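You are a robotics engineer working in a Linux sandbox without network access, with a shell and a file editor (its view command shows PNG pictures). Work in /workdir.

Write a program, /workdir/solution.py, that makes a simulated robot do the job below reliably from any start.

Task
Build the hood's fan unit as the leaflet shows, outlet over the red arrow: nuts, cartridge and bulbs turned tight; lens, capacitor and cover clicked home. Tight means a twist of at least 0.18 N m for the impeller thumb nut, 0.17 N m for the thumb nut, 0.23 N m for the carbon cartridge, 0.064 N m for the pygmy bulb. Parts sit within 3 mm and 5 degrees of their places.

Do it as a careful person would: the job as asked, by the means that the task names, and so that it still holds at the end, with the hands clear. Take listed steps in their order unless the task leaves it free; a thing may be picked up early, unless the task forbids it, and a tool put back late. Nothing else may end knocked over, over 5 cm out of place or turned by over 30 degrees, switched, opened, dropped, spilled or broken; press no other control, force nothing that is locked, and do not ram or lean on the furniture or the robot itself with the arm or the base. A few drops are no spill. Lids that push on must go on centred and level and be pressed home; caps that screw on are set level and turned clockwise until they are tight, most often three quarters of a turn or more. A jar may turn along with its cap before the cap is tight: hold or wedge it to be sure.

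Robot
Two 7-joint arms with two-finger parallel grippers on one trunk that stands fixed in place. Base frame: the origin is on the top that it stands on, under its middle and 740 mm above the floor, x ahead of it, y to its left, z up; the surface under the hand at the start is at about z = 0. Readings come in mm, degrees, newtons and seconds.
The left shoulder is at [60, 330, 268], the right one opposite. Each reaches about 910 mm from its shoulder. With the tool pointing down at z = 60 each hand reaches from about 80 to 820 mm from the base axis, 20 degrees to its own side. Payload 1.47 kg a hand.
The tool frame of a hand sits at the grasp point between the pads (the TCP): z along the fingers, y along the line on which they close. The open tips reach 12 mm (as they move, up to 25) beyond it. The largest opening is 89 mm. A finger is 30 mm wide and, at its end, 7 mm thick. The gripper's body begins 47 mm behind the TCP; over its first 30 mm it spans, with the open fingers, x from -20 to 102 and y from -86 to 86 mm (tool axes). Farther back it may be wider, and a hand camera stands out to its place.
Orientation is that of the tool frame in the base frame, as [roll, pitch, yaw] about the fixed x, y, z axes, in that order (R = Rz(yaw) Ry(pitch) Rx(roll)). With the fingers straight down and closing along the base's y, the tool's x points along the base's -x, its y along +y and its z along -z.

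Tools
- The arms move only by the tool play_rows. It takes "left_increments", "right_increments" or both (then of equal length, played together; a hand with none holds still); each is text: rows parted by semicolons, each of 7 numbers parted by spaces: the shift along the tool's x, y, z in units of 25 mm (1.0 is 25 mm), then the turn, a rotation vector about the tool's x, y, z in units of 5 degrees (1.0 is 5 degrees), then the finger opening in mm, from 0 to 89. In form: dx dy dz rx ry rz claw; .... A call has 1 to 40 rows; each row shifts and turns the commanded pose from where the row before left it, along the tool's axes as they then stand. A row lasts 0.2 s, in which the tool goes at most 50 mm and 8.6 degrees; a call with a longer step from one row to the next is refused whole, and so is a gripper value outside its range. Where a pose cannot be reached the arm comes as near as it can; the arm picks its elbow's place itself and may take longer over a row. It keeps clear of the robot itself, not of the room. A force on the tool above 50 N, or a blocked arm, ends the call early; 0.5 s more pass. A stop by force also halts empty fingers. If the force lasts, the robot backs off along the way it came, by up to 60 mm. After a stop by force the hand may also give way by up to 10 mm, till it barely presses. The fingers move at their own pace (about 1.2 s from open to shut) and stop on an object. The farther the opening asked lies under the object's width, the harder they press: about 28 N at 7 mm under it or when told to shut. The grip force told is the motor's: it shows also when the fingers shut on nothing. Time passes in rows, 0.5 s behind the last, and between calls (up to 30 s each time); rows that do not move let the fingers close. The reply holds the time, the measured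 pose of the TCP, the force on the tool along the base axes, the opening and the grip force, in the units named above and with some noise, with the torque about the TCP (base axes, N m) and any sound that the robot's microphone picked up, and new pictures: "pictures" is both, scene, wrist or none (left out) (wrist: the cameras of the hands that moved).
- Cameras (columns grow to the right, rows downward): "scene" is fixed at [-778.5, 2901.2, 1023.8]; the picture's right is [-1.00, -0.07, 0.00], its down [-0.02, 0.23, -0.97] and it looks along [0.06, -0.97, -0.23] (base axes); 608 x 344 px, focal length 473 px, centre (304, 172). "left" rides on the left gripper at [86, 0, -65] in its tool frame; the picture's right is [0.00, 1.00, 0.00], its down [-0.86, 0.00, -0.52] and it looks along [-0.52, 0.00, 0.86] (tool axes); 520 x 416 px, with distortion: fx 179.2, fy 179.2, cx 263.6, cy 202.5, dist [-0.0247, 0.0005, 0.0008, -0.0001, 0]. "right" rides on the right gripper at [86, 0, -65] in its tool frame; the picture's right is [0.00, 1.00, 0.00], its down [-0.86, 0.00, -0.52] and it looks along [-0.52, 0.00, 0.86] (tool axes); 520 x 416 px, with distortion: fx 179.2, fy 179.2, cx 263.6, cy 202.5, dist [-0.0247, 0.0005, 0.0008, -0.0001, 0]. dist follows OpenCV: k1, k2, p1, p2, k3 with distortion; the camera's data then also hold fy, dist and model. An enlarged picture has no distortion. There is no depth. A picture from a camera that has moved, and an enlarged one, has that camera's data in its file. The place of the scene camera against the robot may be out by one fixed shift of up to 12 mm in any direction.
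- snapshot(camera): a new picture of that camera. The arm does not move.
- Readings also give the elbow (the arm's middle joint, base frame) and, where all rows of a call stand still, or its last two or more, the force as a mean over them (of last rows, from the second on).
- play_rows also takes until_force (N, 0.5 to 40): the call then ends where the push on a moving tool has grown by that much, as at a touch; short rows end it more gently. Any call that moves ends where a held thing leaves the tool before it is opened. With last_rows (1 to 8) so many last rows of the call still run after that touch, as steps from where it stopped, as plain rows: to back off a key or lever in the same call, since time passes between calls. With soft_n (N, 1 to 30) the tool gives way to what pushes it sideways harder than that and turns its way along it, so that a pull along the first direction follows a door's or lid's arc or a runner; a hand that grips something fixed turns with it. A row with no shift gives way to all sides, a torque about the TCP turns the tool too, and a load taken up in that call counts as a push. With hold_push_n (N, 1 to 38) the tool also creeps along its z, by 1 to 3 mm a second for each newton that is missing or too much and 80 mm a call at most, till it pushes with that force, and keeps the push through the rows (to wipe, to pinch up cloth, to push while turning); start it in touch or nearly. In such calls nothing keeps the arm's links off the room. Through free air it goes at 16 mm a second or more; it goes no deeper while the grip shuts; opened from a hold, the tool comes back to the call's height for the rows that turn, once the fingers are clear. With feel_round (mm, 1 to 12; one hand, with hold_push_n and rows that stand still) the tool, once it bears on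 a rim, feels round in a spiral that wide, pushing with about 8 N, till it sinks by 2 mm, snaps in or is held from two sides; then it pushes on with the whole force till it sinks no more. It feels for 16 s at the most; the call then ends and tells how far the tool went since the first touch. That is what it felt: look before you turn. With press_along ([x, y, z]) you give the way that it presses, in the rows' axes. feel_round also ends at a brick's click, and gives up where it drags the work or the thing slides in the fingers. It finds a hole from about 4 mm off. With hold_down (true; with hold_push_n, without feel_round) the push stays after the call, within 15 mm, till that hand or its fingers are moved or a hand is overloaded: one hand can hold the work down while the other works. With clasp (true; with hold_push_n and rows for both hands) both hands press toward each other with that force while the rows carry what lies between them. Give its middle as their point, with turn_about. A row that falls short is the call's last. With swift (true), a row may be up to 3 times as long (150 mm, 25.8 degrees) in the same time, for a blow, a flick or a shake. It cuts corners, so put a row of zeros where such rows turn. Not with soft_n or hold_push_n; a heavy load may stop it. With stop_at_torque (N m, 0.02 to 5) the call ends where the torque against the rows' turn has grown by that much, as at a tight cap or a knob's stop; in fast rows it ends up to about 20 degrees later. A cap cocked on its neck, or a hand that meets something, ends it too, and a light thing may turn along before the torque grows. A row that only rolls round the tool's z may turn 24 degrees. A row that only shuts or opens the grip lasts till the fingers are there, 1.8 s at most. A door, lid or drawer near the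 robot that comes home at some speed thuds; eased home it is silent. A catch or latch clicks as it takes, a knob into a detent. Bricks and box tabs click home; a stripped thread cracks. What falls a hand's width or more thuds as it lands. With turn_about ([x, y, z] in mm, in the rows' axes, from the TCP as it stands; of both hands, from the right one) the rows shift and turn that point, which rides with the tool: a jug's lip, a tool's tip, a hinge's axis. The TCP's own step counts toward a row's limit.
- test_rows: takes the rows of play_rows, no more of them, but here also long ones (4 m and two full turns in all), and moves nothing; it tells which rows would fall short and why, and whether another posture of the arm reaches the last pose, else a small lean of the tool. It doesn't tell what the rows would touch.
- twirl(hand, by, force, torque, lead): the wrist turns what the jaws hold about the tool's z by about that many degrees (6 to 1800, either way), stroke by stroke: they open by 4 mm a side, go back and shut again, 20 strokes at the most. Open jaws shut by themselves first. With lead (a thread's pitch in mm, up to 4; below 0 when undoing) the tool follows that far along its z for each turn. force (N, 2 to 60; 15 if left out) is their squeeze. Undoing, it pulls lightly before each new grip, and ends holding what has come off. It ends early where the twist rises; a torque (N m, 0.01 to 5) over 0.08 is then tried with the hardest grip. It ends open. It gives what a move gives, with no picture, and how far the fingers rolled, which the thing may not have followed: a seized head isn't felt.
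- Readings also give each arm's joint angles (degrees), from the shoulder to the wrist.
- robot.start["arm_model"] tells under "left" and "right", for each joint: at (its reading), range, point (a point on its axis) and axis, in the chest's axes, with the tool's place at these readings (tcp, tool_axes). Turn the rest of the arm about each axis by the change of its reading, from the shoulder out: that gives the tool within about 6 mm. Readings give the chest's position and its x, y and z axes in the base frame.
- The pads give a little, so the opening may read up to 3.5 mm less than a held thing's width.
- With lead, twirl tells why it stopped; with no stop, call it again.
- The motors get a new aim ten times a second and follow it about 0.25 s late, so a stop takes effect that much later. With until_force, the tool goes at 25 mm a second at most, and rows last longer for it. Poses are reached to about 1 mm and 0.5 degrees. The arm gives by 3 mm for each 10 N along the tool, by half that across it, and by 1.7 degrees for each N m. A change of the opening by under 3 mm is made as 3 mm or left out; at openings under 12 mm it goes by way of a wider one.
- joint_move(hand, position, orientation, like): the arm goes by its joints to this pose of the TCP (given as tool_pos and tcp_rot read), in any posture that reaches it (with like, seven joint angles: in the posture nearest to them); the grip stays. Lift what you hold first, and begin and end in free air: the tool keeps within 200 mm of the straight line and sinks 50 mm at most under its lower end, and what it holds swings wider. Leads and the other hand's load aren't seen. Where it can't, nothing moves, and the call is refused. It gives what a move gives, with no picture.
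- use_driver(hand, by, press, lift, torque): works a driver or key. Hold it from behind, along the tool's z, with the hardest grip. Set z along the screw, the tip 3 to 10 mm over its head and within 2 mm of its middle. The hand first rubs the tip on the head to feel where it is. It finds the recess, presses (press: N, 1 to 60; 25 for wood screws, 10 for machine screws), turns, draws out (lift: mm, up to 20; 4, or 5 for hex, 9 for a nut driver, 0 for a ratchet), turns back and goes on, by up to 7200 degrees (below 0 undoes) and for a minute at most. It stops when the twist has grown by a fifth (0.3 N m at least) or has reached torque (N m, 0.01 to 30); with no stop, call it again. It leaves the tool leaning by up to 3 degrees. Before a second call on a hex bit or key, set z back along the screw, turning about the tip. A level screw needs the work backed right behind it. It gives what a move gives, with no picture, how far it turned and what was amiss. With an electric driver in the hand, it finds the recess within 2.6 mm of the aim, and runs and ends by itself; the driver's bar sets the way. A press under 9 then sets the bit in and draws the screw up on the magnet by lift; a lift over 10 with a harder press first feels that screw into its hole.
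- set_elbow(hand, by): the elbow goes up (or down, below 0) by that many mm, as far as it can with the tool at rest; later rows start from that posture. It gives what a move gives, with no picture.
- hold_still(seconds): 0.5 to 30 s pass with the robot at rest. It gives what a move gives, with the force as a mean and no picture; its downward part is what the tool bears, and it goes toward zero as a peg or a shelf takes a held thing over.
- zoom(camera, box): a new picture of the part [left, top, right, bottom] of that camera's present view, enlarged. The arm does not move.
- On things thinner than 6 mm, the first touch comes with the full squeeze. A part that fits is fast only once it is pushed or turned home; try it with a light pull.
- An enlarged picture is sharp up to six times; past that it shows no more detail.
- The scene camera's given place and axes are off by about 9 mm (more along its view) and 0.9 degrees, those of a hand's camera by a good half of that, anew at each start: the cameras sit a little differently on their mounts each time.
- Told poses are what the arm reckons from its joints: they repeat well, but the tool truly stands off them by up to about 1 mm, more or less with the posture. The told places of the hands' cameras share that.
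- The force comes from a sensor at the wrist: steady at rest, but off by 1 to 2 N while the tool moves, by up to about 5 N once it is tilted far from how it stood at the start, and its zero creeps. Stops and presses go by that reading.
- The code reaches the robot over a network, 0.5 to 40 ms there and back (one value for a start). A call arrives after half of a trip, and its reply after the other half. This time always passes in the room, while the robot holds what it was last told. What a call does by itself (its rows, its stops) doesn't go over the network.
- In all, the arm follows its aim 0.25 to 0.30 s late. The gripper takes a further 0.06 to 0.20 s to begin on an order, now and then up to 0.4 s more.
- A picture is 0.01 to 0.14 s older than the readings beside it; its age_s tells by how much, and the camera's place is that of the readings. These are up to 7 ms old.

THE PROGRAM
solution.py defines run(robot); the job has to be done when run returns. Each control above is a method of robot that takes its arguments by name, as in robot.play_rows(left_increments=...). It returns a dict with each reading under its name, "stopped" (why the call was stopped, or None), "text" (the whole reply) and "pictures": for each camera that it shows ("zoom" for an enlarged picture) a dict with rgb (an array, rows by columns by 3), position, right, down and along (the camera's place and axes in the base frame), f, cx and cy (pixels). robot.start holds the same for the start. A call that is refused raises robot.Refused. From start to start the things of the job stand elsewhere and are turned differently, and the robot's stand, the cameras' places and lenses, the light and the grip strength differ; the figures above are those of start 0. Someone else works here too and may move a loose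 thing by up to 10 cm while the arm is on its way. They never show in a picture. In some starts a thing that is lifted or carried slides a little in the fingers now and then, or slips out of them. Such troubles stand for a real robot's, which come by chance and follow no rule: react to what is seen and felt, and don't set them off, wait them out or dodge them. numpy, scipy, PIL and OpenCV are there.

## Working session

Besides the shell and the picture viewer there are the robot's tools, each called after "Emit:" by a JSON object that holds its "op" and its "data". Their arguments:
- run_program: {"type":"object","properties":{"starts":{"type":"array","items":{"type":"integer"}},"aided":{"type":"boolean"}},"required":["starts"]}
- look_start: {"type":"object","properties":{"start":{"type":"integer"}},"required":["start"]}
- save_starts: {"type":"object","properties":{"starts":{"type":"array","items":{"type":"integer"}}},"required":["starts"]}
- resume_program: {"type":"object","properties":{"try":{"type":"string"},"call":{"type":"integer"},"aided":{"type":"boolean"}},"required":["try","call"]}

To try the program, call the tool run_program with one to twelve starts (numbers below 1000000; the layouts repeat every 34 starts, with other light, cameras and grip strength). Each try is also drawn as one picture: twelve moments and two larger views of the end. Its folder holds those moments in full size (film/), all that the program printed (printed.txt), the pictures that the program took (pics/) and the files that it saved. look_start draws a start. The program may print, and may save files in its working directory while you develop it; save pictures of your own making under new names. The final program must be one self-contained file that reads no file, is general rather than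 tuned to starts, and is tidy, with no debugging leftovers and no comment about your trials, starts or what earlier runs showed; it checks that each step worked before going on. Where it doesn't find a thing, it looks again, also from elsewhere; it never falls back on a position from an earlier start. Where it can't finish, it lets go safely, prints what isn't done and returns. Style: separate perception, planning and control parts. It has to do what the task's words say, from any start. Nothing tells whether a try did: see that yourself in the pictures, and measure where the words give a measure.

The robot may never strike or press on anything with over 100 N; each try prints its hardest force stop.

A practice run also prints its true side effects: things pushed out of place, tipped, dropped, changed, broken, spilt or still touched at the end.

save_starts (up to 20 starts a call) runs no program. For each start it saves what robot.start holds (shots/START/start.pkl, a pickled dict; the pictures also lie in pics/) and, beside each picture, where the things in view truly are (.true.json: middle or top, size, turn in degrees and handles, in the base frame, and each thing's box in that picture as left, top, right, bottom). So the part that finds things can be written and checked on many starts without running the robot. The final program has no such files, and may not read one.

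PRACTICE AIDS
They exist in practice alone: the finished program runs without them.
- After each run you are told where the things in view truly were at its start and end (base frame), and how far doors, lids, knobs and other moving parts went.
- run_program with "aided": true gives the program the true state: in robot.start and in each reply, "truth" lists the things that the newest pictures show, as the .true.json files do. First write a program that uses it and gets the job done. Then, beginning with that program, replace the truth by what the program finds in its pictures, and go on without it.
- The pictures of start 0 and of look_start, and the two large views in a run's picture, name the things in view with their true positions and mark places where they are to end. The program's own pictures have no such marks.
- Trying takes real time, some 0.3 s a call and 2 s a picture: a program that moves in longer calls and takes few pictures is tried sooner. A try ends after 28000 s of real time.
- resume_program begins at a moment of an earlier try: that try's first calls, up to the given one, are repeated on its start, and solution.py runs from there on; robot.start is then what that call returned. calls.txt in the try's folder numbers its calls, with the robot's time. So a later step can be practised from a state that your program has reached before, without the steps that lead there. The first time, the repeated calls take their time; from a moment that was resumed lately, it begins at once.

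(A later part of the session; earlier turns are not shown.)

View /workdir/v/a.png

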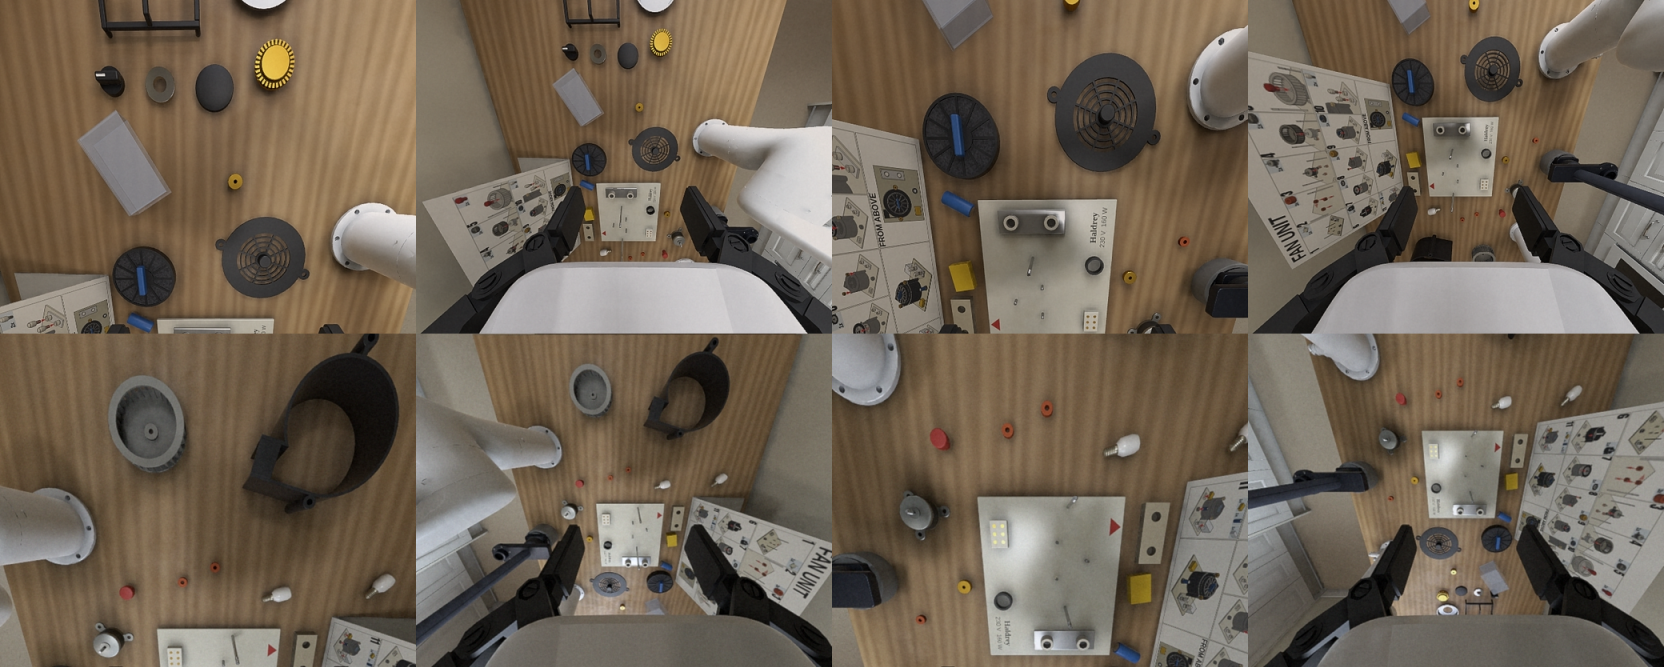

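```bash
cd /workdir && ls && wc -l src/*.py dev/*.py && cat src/a_geometry.py src/b_parts.py
```

```text
dev
pics
runs
shots
solution.py
src
start0
v
   264 src/a_geometry.py
   223 src/b_parts.py
   126 src/c_perception.py
   100 src/d_kinematics.py
   229 src/e_planning.py
   159 src/f_control.py
   203 src/h_job.py
     4 dev/build.py
    13 dev/cams.py
    67 dev/dbg.py
    14 dev/devtruth.py
    89 dev/lib0.py
    14 dev/m2.py
    26 dev/m3.py
    17 dev/m_cal.py
    38 dev/m_parts.py
    21 dev/m_plate.py
    77 dev/met.py
    14 dev/mont.py
    11 dev/sh.py
  1304 dev/sol.py
    16 dev/t_kin.py
    15 dev/t_over.py
    29 dev/t_plan.py
    15 dev/t_probe.py
    11 dev/tab.py
    16 dev/truth.py
  3115 total
import itertools
from dataclasses import dataclass, field
from functools import cached_property, lru_cache

import cv2
import numpy as np
from scipy import ndimage
from scipy.spatial import ConvexHull, cKDTree
from scipy.spatial.transform import Rotation

# =============================================================================
# Geometry: poses (4 x 4 matrices; mm and degrees) and solids
# =============================================================================

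X, Y, Z = np.eye(3)


def unit(v):
    v = np.asarray(v, float)
    return v / np.maximum(np.linalg.norm(v, axis=-1, keepdims=True), 1e-12)


def wrap(angle, period=360.0):
    return (angle + period / 2) % period - period / 2


def pose(position=(0, 0, 0), rotation=None):
    result = np.eye(4)
    result[:3, 3] = position
    if rotation is not None:
        result[:3, :3] = rotation
    return result


def shift(x=0.0, y=0.0, z=0.0):
    return pose((x, y, z))


def turn(axis, angle):
    """The pose turned by `angle` about `axis` through the origin."""
    x, y, z = unit(axis)
    k = np.array([[0, -z, y], [z, 0, -x], [-y, x, 0]])
    a = np.radians(angle)
    return pose(rotation=np.eye(3) + np.sin(a) * k + (1 - np.cos(a)) * k @ k)


def twist(vector):
    """The pose for a shift (first three numbers) and a rotation vector (last three)."""
    result = turn(vector[3:], np.linalg.norm(vector[3:]))
    result[:3, 3] = vector[:3]
    return result


def rotation_vector(frame):
    return Rotation.from_matrix(frame[:3, :3]).as_rotvec(degrees=True)


def inverse(frame):
    return pose(-frame[:3, :3].T @ frame[:3, 3], frame[:3, :3].T)


def apply(frame, points):
    return np.asarray(points, float) @ frame[:3, :3].T + frame[:3, 3]


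def heading(vector):
    return np.degrees(np.arctan2(vector[1], vector[0]))


def angle_between(a, b):
    return np.degrees(np.arccos(np.clip(unit(a) @ unit(b), -1, 1)))


def polar(radius, angle):
    return radius * np.cos(np.radians(angle)), radius * np.sin(np.radians(angle))


def sample_count(length):
    return int(np.clip(length / 1.5, 3, 90))


def line(a, b):
    """Points and tangents along a straight edge."""
    a, b = np.array(a, float), np.array(b, float)
    n = sample_count(np.linalg.norm(b - a))
    return a + (np.arange(n)[:, None] + 0.5) / n * (b - a), np.tile(unit(b - a), (n, 1))


def circle(x, y, z, radius, span=(0, 360)):
    """Points and tangents along a level circle or arc."""
    n = sample_count(max(np.radians(span[1] - span[0]) * radius, 24))
    a = np.radians(span[0] + (np.arange(n) + 0.5) / n * (span[1] - span[0]))
    points = np.stack([x + radius * np.cos(a), y + radius * np.sin(a), np.full(n, z)], 1)
    return points, np.stack([-np.sin(a), np.cos(a), np.zeros(n)], 1)


def outline(corners):
    return [line(a, b) for a, b in zip(corners, [*corners[1:], corners[0]])]


def prism_distance(across, along):
    return np.hypot(np.maximum(across, 0), np.maximum(along, 0)) + np.minimum(np.maximum(across, along), 0)


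class Round:
    """An upright cylinder, cone or tube, or a sector of one.

    `rims` names the rims that show as edges: top, bottom, and the same for the bore in capitals.
    """

    def __init__(self, radius, z0, z1, at=(0, 0), bore=0.0, top=None, span=(0, 360), rims="tbT"):
        self.radius, self.z0, self.z1, self.at = radius, z0, z1, np.array(at, float)
        self.bore, self.top, self.span, self.rims = bore, radius if top is None else top, span, rims

    def distance(self, points):
        dx, dy, z = points[..., 0] - self.at[0], points[..., 1] - self.at[1], points[..., 2]
        r = np.hypot(dx, dy)
        slope = (self.top - self.radius) / (self.z1 - self.z0)
        across = (r - self.radius - slope * (np.clip(z, self.z0, self.z1) - self.z0)) / np.hypot(1, slope)
        if self.bore:
            across = np.maximum(across, self.bore - r)
        if self.span != (0, 360):
            off = np.abs(wrap(np.degrees(np.arctan2(dy, dx)) - np.mean(self.span))) - np.ptp(self.span) / 2
            across = np.maximum(across, r * np.sin(np.radians(np.clip(off, -90, 90))))
        return prism_distance(across, np.maximum(self.z0 - z, z - self.z1))

    def edges(self, eye):
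        rims = {"t": (self.z1, self.top), "b": (self.z0, self.radius),
                "T": (self.z1, self.bore), "B": (self.z0, self.bore)}
        found = [circle(*self.at, *rims[key], self.span) for key in self.rims if rims[key][1]]
        slope = (self.top - self.radius) / (self.z1 - self.z0)
        ratio = (self.radius + slope * (eye[2] - self.z0)) / max(np.linalg.norm(eye[:2] - self.at), 1e-6)
        if abs(ratio) < 1 and self.z1 - self.z0 > 3.5:
            for side in (-1, 1):
                a = heading(eye[:2] - self.at) + side * np.degrees(np.arccos(ratio))
                if (a - self.span[0]) % 360 <= np.ptp(self.span):
                    found.append(line([*(self.at + polar(self.radius, a)), self.z0],
                                      [*(self.at + polar(self.top, a)), self.z1]))
        return found

    def bounds(self):
        r = max(self.radius, self.top)
        return [*(self.at - r), self.z0], [*(self.at + r), self.z1]


class Scroll:
    """An upright wall whose outer radius changes evenly with the angle."""

    def __init__(self, span, radii, thickness, height):
        self.span, self.radii, self.thickness, self.height = span, radii, thickness, height

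    def radius(self, angle):
        return np.interp(angle, self.span, self.radii)

    def distance(self, points):
        r, middle = np.hypot(points[..., 0], points[..., 1]), np.mean(self.span)
        off = wrap(np.degrees(np.arctan2(points[..., 1], points[..., 0])) - middle)
        across = np.abs(r - self.radius(middle + off) + self.thickness / 2) - self.thickness / 2
        beyond = r * np.sin(np.radians(np.clip(np.abs(off) - np.ptp(self.span) / 2, -90, 90)))
        return prism_distance(np.maximum(across, beyond), np.abs(points[..., 2] - self.height / 2) - self.height / 2)

    def edges(self, eye):
        angles, found = np.linspace(*self.span, 130), []
        for inset, z in itertools.product((0, self.thickness), (0, self.height)):
            points = np.stack([*polar(self.radius(angles) - inset, angles), np.full(len(angles), z)], 1)
            found.append((points, unit(np.gradient(points, axis=0))))
        return found

    def bounds(self):
        r = max(self.radii)
        return [-r, -r, 0], [r, r, self.height]


class Block:
    """A box. `rims` names the edges that show: top, bottom and vertical."""

    def __init__(self, size, z0, z1, at=(0, 0), yaw=0.0, rims="tbv"):
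        self.half = np.array([size[0], size[1], z1 - z0]) / 2
        self.frame = shift(*at, (z0 + z1) / 2) @ turn(Z, yaw)
        self.back, self.rims = inverse(self.frame), rims

    def distance(self, points):
        d = np.abs(apply(self.back, points)) - self.half
        return prism_distance(prism_distance(d[..., 0], d[..., 1]), d[..., 2])

    def corners(self, level):
        return apply(self.frame, np.array([[1, 1, level], [-1, 1, level], [-1, -1, level], [1, -1, level]]) * self.half)

    def edges(self, eye):
        top, bottom = self.corners(1), self.corners(-1)
        kinds = {"t": outline(top), "b": outline(bottom), "v": [line(a, b) for a, b in zip(top, bottom)]}
        return [edge for key in self.rims for edge in kinds[key]]

    def bounds(self):
        corners = np.r_[self.corners(1), self.corners(-1)]
        return corners.min(0), corners.max(0)


class Hull:
    """The convex hull of some corners. Its distance errs on the near side."""

    def __init__(self, corners):
        self.corners = np.array(corners, float)
        self.planes = np.unique(ConvexHull(self.corners).equations.round(6), axis=0)

    def distance(self, points):
        return (self.planes[:, :3] @ points.T + self.planes[:, 3:]).max(0)

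    def edges(self, eye):
        return []

    def bounds(self):
        return self.corners.min(0), self.corners.max(0)


class Shape:
    """A union of solids, with flat marks on it. A clear shape hides nothing."""

    def __init__(self, solids, marks=(), clear=False):
        self.solids, self.marks, self.clear = list(solids), list(marks), clear
        bounds = np.array([solid.bounds() for solid in self.solids])
        self.low, self.high = bounds[:, 0].min(0), bounds[:, 1].max(0)
        self.middle = (self.low + self.high) / 2
        self.reach = np.linalg.norm(self.high - self.low) / 2

    def distance(self, points):
        return np.min([solid.distance(points) for solid in self.solids], axis=0)

    @cached_property
    def surface(self):
        """Points all over the surface, a few millimetres apart."""
        found = []
        for solid in self.solids:
            low, high = np.array(solid.bounds(), float)
            step = np.clip(np.sort(high - low)[1] / 30, 2.5, 7.0)
            axes = [np.linspace(a, b, int((b - a) / step) + 2) for a, b in zip(low, high)]
            grid = np.stack(np.meshgrid(*axes), -1).reshape(-1, 3)
            grid = grid[np.abs(solid.distance(grid)) < 0.55 * step]
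            slope = np.stack([solid.distance(grid + 0.1 * e) - solid.distance(grid - 0.1 * e) for e in (X, Y, Z)], 1)
            found.append(grid - solid.distance(grid)[:, None] * unit(slope))
        points = np.concatenate(found)
        return points[self.distance(points) > -1.0]

    def edges(self, eye):
        found = [edge for solid in self.solids for edge in solid.edges(eye)] + self.marks
        return np.concatenate([e[0] for e in found]), np.concatenate([e[1] for e in found])

    def hides(self, points, eye, margin=-0.15):
        """Whether the shape, grown by `margin`, stands between each point and the eye."""
        rays = unit(eye - points)
        nearest = np.einsum("ij,ij->i", self.middle - points, rays)
        miss = np.linalg.norm(points + rays * nearest[:, None] - self.middle, axis=1)
        along = np.maximum(nearest - self.reach - abs(margin), 0.5)
        end = np.minimum(nearest + self.reach + abs(margin), np.linalg.norm(eye - points, axis=1))
        hidden = np.zeros(len(points), bool)
        live = np.flatnonzero((miss < self.reach + abs(margin)) & (along < end))
        for step in range(60):
            if not len(live):
                break
            gap = self.distance(points[live] + rays[live] * along[live, None]) - margin
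            hidden[live[gap < 0]] = True
            along[live] += np.maximum(gap, 0.5 + 0.05 * step)
            live = live[(gap >= 0) & (along[live] < end[live])]
        return hidden


# =============================================================================
# Models: the hand, the parts, and where the leaflet puts them
# =============================================================================

FULL_OPENING = 89.0
FINGER_HALF_WIDTH = 15.0


def finger_reach(opening):
    """How far the fingertips stand beyond the TCP."""
    return np.sqrt(55.0 ** 2 - (opening / 2 - 9) ** 2) - 29.5


@lru_cache(maxsize=None)
def hand_shape(opening):
    """The gripper and its camera in the tool frame."""
    def slab(half_width, profile):
        return Hull([(x, y, z) for x in (-half_width, half_width) for y, z in profile])

    def box(x, y, z):
        return Hull(list(itertools.product(x, y, z)))

    pad, tip = opening / 2, finger_reach(opening)
    knuckle, rise = 56 + 0.35 * opening, -36 - 0.36 * max(opening, 15)
    finger = [(pad, tip), (pad + 7, tip), (pad + 15, tip - 18), (pad + 15, tip - 43), (pad, tip - 43)]
    linkage = [(pad + 2, tip - 41), (pad + 16, tip - 41), (knuckle, rise), (knuckle, rise - 14), (52, -88), (10, -52)]
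    solids = [slab(half_width, [(side * y, z) for y, z in profile])
              for side in (-1, 1) for half_width, profile in ((FINGER_HALF_WIDTH, finger), (13, linkage))]
    solids.append(Hull([(a * x, b * 52, z) for a in (-1, 1) for b in (-1, 1) for x, z in ((23, -47), (38, -157))]))
    solids.append(Hull([(*polar(46, a), z) for a in range(0, 360, 45) for z in (-157, -215)]))
    solids.append(box((-57, -25), (-18, 18), (-122, -82)))
    camera = [box((74, 111), (-14, 14), (-99, -61)), box((30, 100), (-8, 8), (-132, -94))]
    return Shape(solids + camera), Shape(solids)


@dataclass(eq=False)
class Grasp:
    frame: np.ndarray   # the tool in the part's frame
    width: float        # of the part between the pads
    opening: float      # of the fingers on the way there
    cost: float = 0.0


def pinch(frame, width, low, pitch=0.0, x=0.0, play=16.0, cost=0.0):
    """Two grasps, with the camera either way, that close along the y axis of `frame`.

    The hand comes down that frame's z axis, leaning by `pitch` toward its x axis. The fingertips
    end with their middle at `x` and their lowest corner at the height `low`.
    """
    tips = shift(x, 0, low + FINGER_HALF_WIDTH * abs(np.sin(np.radians(pitch))))
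    tool = frame @ tips @ turn(Y, pitch) @ shift(z=finger_reach(width)) @ turn(Y, 180)
    return [Grasp(tool @ turn(Z, flip), width, min(width + play, FULL_OPENING), cost) for flip in (0, 180)]


def squat_grasps(width, low):
    """Grasps on an upright round part: from straight above or, at a cost, leaning."""
    return [grasp for pitch, x in ((0, 0), (15, -6), (30, -7))
            for grasp in pinch(pose(), width, low, pitch, x, cost=pitch / 5)]


def slender_grasps(width, low):
    """Grasps on a round part that may stand or lie."""
    grasps = pinch(pose(), width, low + 7)
    for pitch in (30, 45, 60, 90):
        x = FINGER_HALF_WIDTH * np.cos(np.radians(pitch)) - width / 2 + 2
        grasps += pinch(pose(), width, low, pitch, x, play=20, cost=1.0)
    return grasps


def spins(count):
    return [turn(Z, 360 * i / count) for i in range(count)]


@dataclass(eq=False)
class Part:
    name: str
    shape: Shape
    symmetry: list = field(default_factory=lambda: spins(1))   # poses that leave the part as it is
    grasps: list = field(default_factory=list)
    rests: list = field(default_factory=lambda: [pose()])      # how it can stand or lie on the table


@dataclass(eq=False)
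class Thing:
    """A part at a place in the base frame."""
    part: Part
    frame: np.ndarray

    @property
    def middle(self):
        return apply(self.frame, self.part.shape.middle)

    def surface(self):
        return apply(self.frame, self.part.shape.surface)

    def hides(self, points, eye, margin):
        back = inverse(self.frame)
        return self.part.shape.hides(apply(back, points), apply(back, eye), margin)


def lying(radius, length):
    return shift(-length / 2, 0, radius) @ turn(Y, 90)


ROUND = spins(24)
PLATE_TOP = 12.0
FAN = np.array([-45.0, 28.0])
STUDS = [FAN + polar(36, angle) for angle in (90, 210, 330)]
RODS = [FAN + (side * 89, 0) for side in (-1, 1)]
LAMP, TERMINAL, CLIP = np.array([112.0, 28.0]), np.array([-90.0, -90.0]), np.array([30.0, -90.0])
SOCKETS = [LAMP + (0, side * 35) for side in (-1, 1)]

PLATE = Part("plate", Shape(
    [Block((300, 250), 4, PLATE_TOP, rims="t"), Block((41, 121), PLATE_TOP, 20, LAMP, rims="tv"),
     Block((45, 29), PLATE_TOP, 23.3, TERMINAL, rims="tv"), Round(16.7, PLATE_TOP, 26, CLIP, bore=13),
     *[Round(3, PLATE_TOP, 32, at, rims="b") for at in STUDS],
     *[Round(2.9, PLATE_TOP, 120, at, rims="b") for at in RODS],
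     *[Round(12.4, 20, 40, at, bore=7.5) for at in SOCKETS]],
    [*[circle(*(TERMINAL + (x, y)), 24.5, 2.85) for x in (-13, 0, 13) for y in (-7, 7)],
     *outline([(-117, 102.5, PLATE_TOP), (-87, 102.5, PLATE_TOP), (-102, 121, PLATE_TOP)])]))

GROMMET = Part("grommet", Shape([Round(8.9, 0, 9, bore=3.5)]), ROUND, squat_grasps(17.8, 1.8))

MOTOR = Part("motor", Shape(
    [Round(26.1, 0, 36.6, rims="b"), Round(9, 36.6, 39.4), Round(3, 39.4, 60, rims="b"),
     *[Round(8.75, 0, 2.8, polar(36, angle), bore=3.58, rims="tT") for angle in (90, 210, 330)]],
    [circle(0, 0, 8.4, 26.2), circle(0, 0, 28.6, 26.2)]),
    spins(3),
    [grasp for angle in range(0, 60, 15) for pitch in (0, -20, 20)
     for grasp in pinch(turn(Z, angle), 52.2, 13.5, pitch, cost=abs(pitch) / 8)])

IMPELLER = Part("impeller", Shape(
    [Round(55, 33.5, 36, bore=43.8), Round(54, 0, 3.5, rims="b"), Round(53, 3.5, 33.5, bore=45, rims=""),
     Round(10.55, 3.5, 8.35, bore=3.5)]),
    ROUND,
    [grasp for pitch in (0, -20, 20)
     for grasp in pinch(shift(y=48.2), 13.6, 12, pitch, play=14, cost=abs(pitch) / 8)])

IMPELLER_NUT = Part("impeller nut", Shape([Round(7.8, 0, 16.2, rims="b"), Round(12.7, 16.2, 27.1)]),
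                    ROUND, squat_grasps(25.2, 13))

VOLUTE = Scroll((-180, 122), (80.9, 66.85), 4, 90)
HOUSING = Part("housing", Shape(
    [VOLUTE, Block((4, 89.5), 0, 90, (-78.9, 44.75), rims="tb"), Block((4, 38.5), 0, 90, (-34.2, 70.25)),
     Block((48.7, 28.1), 87, 90, (-56.55, 75.45), rims="t"),
     *[Round(8.65, 0, 90, (side * 89, 0), bore=3.6) for side in (-1, 1)]]),
    grasps=[grasp for pitch in (0, -20, 20) for wall, low, cost in (
        (shift(-78.9, 38) @ turn(Z, 90), 62, 0), (turn(Z, -237) @ shift(y=VOLUTE.radius(-150) - 2.7), 73, 4),
        (turn(Z, -197) @ shift(y=VOLUTE.radius(-110) - 2.7), 75, 4))
        for grasp in pinch(wall, 4.5, low, pitch, play=11, cost=cost + abs(pitch) / 8)])

GUARD = Part("guard", Shape(
    [Round(81.8, 0, 4.1, bore=51.8, rims="tT"), Round(11.9, 0, 21, rims="t"),
     *[Round(10.9, 0, 4.1, (side * 89, 0), bore=4.05, rims="tT") for side in (-1, 1)]]),
    spins(2),
    [grasp for angle in range(0, 180, 15) for grasp in pinch(turn(Z, angle), 23.8, 6.5)[:1]])

THUMB_NUT = Part("thumb nut", Shape([Round(12.5, 5.3, 16.8, bore=3.2), Round(7.5, 0, 5.3, rims="")]),
                 ROUND, squat_grasps(25, 4.5))

CARTRIDGE = Part("cartridge", Shape(
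    [Round(60.1, 0, 22.1), Block((55.7, 12.1), 22.1, 39.5, rims="tv")], [circle(0, 0, 22.1, 55.7)]),
    spins(2), pinch(pose(), 12.1, 24.5)[:1])

BULB = Part("bulb", Shape(
    [Round(6.8, 4, 21.7, rims=""), Round(3, 0, 4, top=6.8, rims=""), Round(7.5, 21.7, 29.6, top=13, rims="b"),
     Round(13, 29.6, 47, rims=""), Round(13, 47, 54.2, top=10.3, rims="t"), Round(10.3, 54.2, 57, top=3, rims="")]),
    ROUND, slender_grasps(26, 23), [pose(), lying(13, 57)])

HOLDER = Part("bulb holder", Shape([Block((100, 40), 0, 20)], [circle(x, 0, 20, 7.85) for x in (-28, 28)]), spins(2))

CAPACITOR = Part("capacitor", Shape([Round(12.4, 0, 51)]), ROUND, slender_grasps(24.8, 20),
                 [pose(), lying(12.4, 51)])

COVER = Part("cover", Shape([Block((53.1, 37.2), 0, 21.5)]), spins(2),
             [grasp for angle, width in ((0, 37.2), (90, 53.1)) for pitch in (0, 15, 30)
              for grasp in pinch(turn(Z, angle), width, 3, pitch, cost=pitch / 15)])


def lens_grasps():
    """Across its width from the closed side, or across its height by a corner."""
    grasps = [grasp for x in (0, 20, 40) for grasp in pinch(turn(Z, 90), 50, 48, 0, x, cost=x / 15)]
    flanks = [shift(z=38) @ turn(Y, side * 90) @ turn(Z, 90) for side in (-1, 1)]
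    for flank in flanks:
        grasps += pinch(flank, 76, 0, cost=1.0)
    for pitch in (30, 45, 60):
        grasps += pinch(turn(Z, 90), 50, 39, pitch, 44, cost=3.0)
        for flank in flanks:
            grasps += pinch(flank, 76, -6, pitch, 47, cost=1.0)
    return grasps


LENS = Part("lens", Shape([Block((50, 130), 0, 76)], clear=True), spins(2), lens_grasps(),
            [pose(), shift(-38, 0, 25) @ turn(Y, 90), shift(0, 38, 65) @ turn(X, 90)])


@dataclass(eq=False)
class Seat:
    """Where a part belongs on the plate."""
    name: str
    part: Part
    frame: np.ndarray      # in the plate's frame
    entry: float           # how far above it the part first meets its guide
    twist: float = 0.0     # N m that make a screwed part tight
    clicks: bool = False


STEPS = [
    *[Seat(f"grommet {i + 1}", GROMMET, shift(*at, PLATE_TOP), 20) for i, at in enumerate(STUDS)],
    Seat("motor", MOTOR, shift(*FAN, 21), 11),
    Seat("impeller", IMPELLER, shift(*FAN, 60.3), 21),
    Seat("impeller nut", IMPELLER_NUT, shift(*FAN, 68.6), 13, twist=0.18),
    Seat("housing", HOUSING, shift(*FAN, PLATE_TOP), 108),
    Seat("guard", GUARD, shift(*FAN, 102), 18),
    *[Seat(f"thumb nut {i + 1}", THUMB_NUT, shift(*at, 106), 14, twist=0.17) for i, at in enumerate(RODS)],
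    Seat("cartridge", CARTRIDGE, shift(*FAN, 106), 18, twist=0.23),
    *[Seat(f"bulb {i + 1}", BULB, shift(*at, 20), 20, twist=0.064) for i, at in enumerate(SOCKETS)],
    Seat("cover", COVER, shift(*TERMINAL, PLATE_TOP), 13, clicks=True),
    Seat("capacitor", CAPACITOR, shift(*CLIP, PLATE_TOP), 14, clicks=True),
    Seat("lens", LENS, shift(*LAMP, PLATE_TOP), 66, clicks=True),
]
```

```bash
cd /workdir && cat src/c_perception.py src/d_kinematics.py
```

```text
# =============================================================================
# Perception: fitting the models' edges to pictures
# =============================================================================

class Picture:
    """An undistorted picture, with the hand that took it."""

    def __init__(self, data, mount, hand, blinds):
        u, _, v = np.linalg.svd(np.array([data["right"], data["down"], data["along"]]).T)
        self.told = pose(data["position"], u @ v)
        self.mount, self.hand, self.blinds = mount, hand, blinds
        self.rgb, self.focal = np.asarray(data["rgb"]), data["f"]
        self.centre = np.array([data["cx"], data["cy"]]) - 0.5
        self.size = np.array(self.rgb.shape[1::-1])

    @property
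    def camera(self):
        return self.told @ self.mount

    @cached_property
    def tones(self):
        return cv2.GaussianBlur(np.sqrt(self.rgb.astype(np.float32) / 255 + 0.01), (0, 0), 0.9)

    def project(self, points):
        """Pixels and depths of points in the base frame."""
        local = apply(inverse(self.camera), points)
        depth = local[..., 2]
        return local[..., :2] / np.maximum(depth, 1.0)[..., None] * self.focal + self.centre, depth

    def shows(self, points, others=(), margin=1.0):
        """Which points lie in the picture, with neither the robot nor one of `others` in front."""
        pixels, depth = self.project(points)
        shown = (depth > 20) & (pixels > 3).all(1) & (pixels < self.size - 4).all(1)
        for thing in (*self.blinds, *others):
            if not thing.part.shape.clear and shown.any():
                shown[shown] = ~thing.hides(points[shown], self.camera[:3, 3], margin)
        return shown

    def edge_peaks(self, pixels, normals, reach, count=4):
        """Offsets and strengths of the strongest edges along each normal."""
        steps = np.arange(-reach - 1, reach + 1.01, 0.5)
        tangents = normals[:, ::-1] * [-1, 1]
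        profile = 0
        for aside in (-1.5, 0, 1.5):
            grid = (pixels[:, None] + steps[:, None] * normals[:, None] + aside * tangents[:, None]).astype(np.float32)
            profile = profile + cv2.remap(self.tones, grid, None, cv2.INTER_LINEAR, None, cv2.BORDER_REPLICATE) / 3
        slope = np.linalg.norm(profile[:, 2:] - profile[:, :-2], axis=2)
        before, here, after = slope[:, :-2], slope[:, 1:-1], slope[:, 2:]
        strengths = np.where((here > before) & (here >= after), here, 0)
        offsets = steps[2:-2] + 0.25 * (before - after) / np.minimum(before - 2 * here + after, -1e-9)
        best = np.argsort(-strengths, axis=1)[:, :count]
        return np.take_along_axis(offsets, best, 1), np.take_along_axis(strengths, best, 1)


def visible_edges(picture, things, others):
    """Points and tangents, in the base frame, of the edges of `things` that the picture should show."""
    eye, found = picture.camera[:3, 3], []
    for thing in things:
        points, tangents = thing.part.shape.edges(apply(inverse(thing.frame), eye))
        points, tangents = apply(thing.frame, points), tangents @ thing.frame[:3, :3].T
        shown = picture.shows(points, others)
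        shown &= np.linalg.norm(np.cross(tangents, unit(points - eye)), axis=1) > 0.3
        for blind in things:
            if not blind.part.shape.clear and shown.any():
                shown[shown] = ~blind.hides(points[shown], eye, -0.15)
        found.append((points[shown], tangents[shown]))
    return np.concatenate([f[0] for f in found]), np.concatenate([f[1] for f in found])


@dataclass
class Fit:
    motion: np.ndarray   # takes the things from where they were thought to be to where they are seen
    mount: np.ndarray    # the camera on its mount
    support: float       # share of the expected edge points that were found
    points: int          # number of expected edge points


LEVEL = np.array([1.0, 1.0, 0.0, 0.0, 0.0, 0.0])
YAW = np.array([0.0, 0.0, 0.0, 0.0, 0.0, 1.0])
FINE = (1.2, 0.8, 0.5, 0.4, 0.3, 0.3)


def fit_edges(pictures, things, pivot, freedom, spreads=FINE, others=(), mount_freedom=np.zeros(6)):
    """Move `things` as one body until their edges lie on those in the pictures.

    `freedom` tells by how much they may be off along and about the axes of `pivot`, and
    `mount_freedom` the same for the camera. Edges are sought within each of `spreads` in turn.
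    """
    sigma = np.maximum(np.r_[freedom, mount_freedom], 1e-4)
    state, mount, edges = np.zeros(12), pictures[0].mount, {}
    motion, found, expected = pose(), 0, 0
    for step, spread in enumerate(spreads):
        normal, pull = np.diag(sigma ** -2.0), -state * sigma ** -2.0
        moved, found, expected = motion @ pivot, 0, 0
        for picture in pictures:
            if step in (0, len(spreads) - 4):
                points, tangents = visible_edges(picture, [Thing(t.part, motion @ t.frame) for t in things], others)
                edges[picture] = apply(inverse(motion), points), tangents @ motion[:3, :3]
            points, tangents = apply(motion, edges[picture][0]), edges[picture][1] @ motion[:3, :3].T
            if len(points) < 3:
                continue
            camera = picture.camera
            pixels, depth = picture.project(points)
            normals = unit(picture.project(points + 0.1 * tangents)[0] - pixels)[:, ::-1] * [-1, 1]
            scale = picture.focal / np.maximum(depth, 20)
            window = np.maximum(0.6 * spread * scale, 0.8)
            offsets, strengths = picture.edge_peaks(pixels, normals, int(min(40, 2.5 * window.max() + 1)))
            weights = np.minimum(strengths, 0.04) * (strengths > 0.008) * np.exp(-0.5 * (offsets / window[:, None]) ** 2)
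            total = weights.sum(1)
            error = (weights * offsets).sum(1) / (total + 1e-9)
            weight = 0.2 * total / (total + 0.01) / window ** 2
            outward = np.einsum("ij,ij->i", normals, pixels - picture.centre) / picture.focal
            gradient = np.c_[normals, -outward] * scale[:, None] @ camera[:3, :3].T
            jacobian = np.hstack([sign * block @ frame[:3, :3] for sign, frame in ((1, moved), (-1, camera))
                                  for block in (gradient, np.radians(np.cross(points - frame[:3, 3], gradient)))])
            normal += jacobian.T @ (jacobian * weight[:, None])
            pull += jacobian.T @ (weight * error)
            found, expected = found + np.sum(total > 0.008), expected + len(points)
        state += np.linalg.solve(normal, pull) * (1.3 if spread > 1 else 1.0)
        motion = pivot @ twist(state[:6]) @ inverse(pivot)
        if mount_freedom.any():
            for picture in pictures:
                picture.mount = mount @ twist(state[6:])
    return Fit(motion, pictures[0].mount, found / max(expected, 1), expected)


# =============================================================================
# Planning: postures of an arm
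# =============================================================================

def rotations(axis, angles):
    """Rotation matrices about one axis for an array of angles."""
    k = np.cross(np.eye(3), axis)
    a = np.radians(angles)[..., None, None]
    return np.eye(3) + np.sin(a) * k + (1 - np.cos(a)) * (k @ k)


def angle_about(axis, source, target):
    """The angle about `axis` that takes `source` nearest to `target`."""
    across = np.sum(source * target, -1) - (source @ axis) * (target @ axis)
    return np.degrees(np.arctan2(np.cross(source, target) @ axis, across))


def two_turns(first, second, source, target, branch):
    """The angles about two square axes, `second` applied first, that take `source` to `target`."""
    a, b = target @ first, source @ second
    rest = np.sum(source * source, -1) - a ** 2 - b ** 2
    between = (a[..., None] * first + b[..., None] * second
               + (branch * np.sqrt(np.maximum(rest, 0)))[..., None] * np.cross(first, second))
    return angle_about(first, between, target), angle_about(second, source, between), rest > -1e-9


def rotate(matrices, vectors):
    return (matrices @ np.asarray(vectors)[..., None])[..., 0]


class Kinematics:
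    """An arm with a ball shoulder, an elbow and a wrist whose last axis is set off."""

    def __init__(self, model, chest):
        self.at, self.limits = np.array(model["at"]), np.array(model["range"])
        self.points, self.axes = apply(chest, model["point"]), unit(np.array(model["axis"]) @ chest[:3, :3].T)
        self.tool = chest @ pose(model["tcp"], np.array(model["tool_axes"]).T)
        self.shoulder = self.points[1]
        self.wrist_turns = np.arange(self.limits[6, 0] + 5, self.limits[6, 1] - 4, 2.5)

    def joint_points(self, joints):
        """A point on each joint's axis, and last the tool's pose."""
        frame, points = pose(), []
        for point, axis, angle in zip(self.points, self.axes, joints - self.at):
            points.append(apply(frame, point))
            frame = frame @ pose(point) @ turn(axis, angle) @ pose(-point)
        return np.array(points), frame @ self.tool

    def links(self, joints):
        """Points along the middle of the upper arm, with the bulge at its shoulder, and of the forearm."""
        def chain(*knots):
            return np.concatenate([np.linspace(a, b, int(np.linalg.norm(b - a) / 30) + 2) for a, b in zip(knots, knots[1:])])

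        points, tool = self.joint_points(joints)
        bulge = rotations(self.axes[0], joints[0] - self.at[0]) @ self.axes[1] * np.sign(self.axes[0, 2])
        upper = chain(points[1], points[1] + 75 * bulge, (points[1] + points[2]) / 2 + 60 * bulge, points[2], points[1])
        return upper, chain(points[3], points[4], apply(tool, [0, 0, -235]))

    def postures(self, tools):
        """The easiest joint angles for each pose of the tool, and their cost (infinite out of reach)."""
        a, at, shoulder, elbow, wrist = self.axes, self.at, self.shoulder, self.points[3], self.points[4]
        motion = (np.asarray(tools) @ inverse(self.tool))[:, None, None]
        last = rotations(a[6], at[6] - self.wrist_turns)[:, None]
        hand = motion[..., :3, :3] @ last
        centre = rotate(motion[..., :3, :3], self.points[6] + last @ (wrist - self.points[6])) + motion[..., :3, 3]

        upper, fore = shoulder - elbow, wrist - elbow
        radii = np.linalg.norm(np.cross([upper, fore], a[3]), axis=1)
        span = np.sum((centre - shoulder) ** 2, -1) - ((fore - upper) @ a[3]) ** 2
        cosine = (radii @ radii - span) / (2 * radii.prod())
        folded = angle_about(a[3], fore, upper)
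        bend = folded - np.sign(folded) * np.degrees(np.arccos(np.clip(cosine, -1, 1)))
        forearm = rotations(a[3], bend)

        from_hand = rotate(np.swapaxes(hand, -1, -2), shoulder - centre)
        from_forearm = rotate(np.swapaxes(forearm, -1, -2), upper) - fore
        roll, nod, met = two_turns(a[4], a[5], from_hand, from_forearm, np.array([-1.0, 1.0]))
        upper_arm = hand @ np.swapaxes(forearm @ rotations(a[4], roll) @ rotations(a[5], nod), -1, -2)

        options = []
        for branch in (-1.0, 1.0):
            swing, lift, _ = two_turns(a[0], a[1], a[2], upper_arm @ a[2], branch)
            rest = np.swapaxes(rotations(a[0], swing) @ rotations(a[1], lift), -1, -2) @ upper_arm
            spin = angle_about(a[2], a[3], rest @ a[3])
            changes = np.broadcast_arrays(swing, lift, spin, bend, roll, nod, (self.wrist_turns - at[6])[:, None])
            options.append(np.stack(changes, -1))
        middle = self.limits.mean(1)
        joints = middle + wrap(np.stack(options, -2) + at - middle)

        margin = np.minimum(joints - self.limits[:, 0], self.limits[:, 1] - joints)
        reached = (met & (np.abs(cosine) < 0.995))[..., None] & (margin > 4).all(-1)
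        elbow_lean = np.abs(upper_arm @ a[3])[..., 2:]
        cost = (np.sum(np.maximum(1 - margin / 25, 0) ** 2, -1) * 4 + 6 * elbow_lean ** 2
                + (joints[..., 2] / 120) ** 2 + (joints[..., 4] / 100) ** 2
                + 40 * np.maximum(-cosine - 0.85, 0)[..., None])
        cost = np.where(reached, cost, np.inf).reshape(len(tools), -1)
        best = np.arange(len(tools)), cost.argmin(1)
        return joints.reshape(len(tools), -1, 7)[best], cost[best]
```

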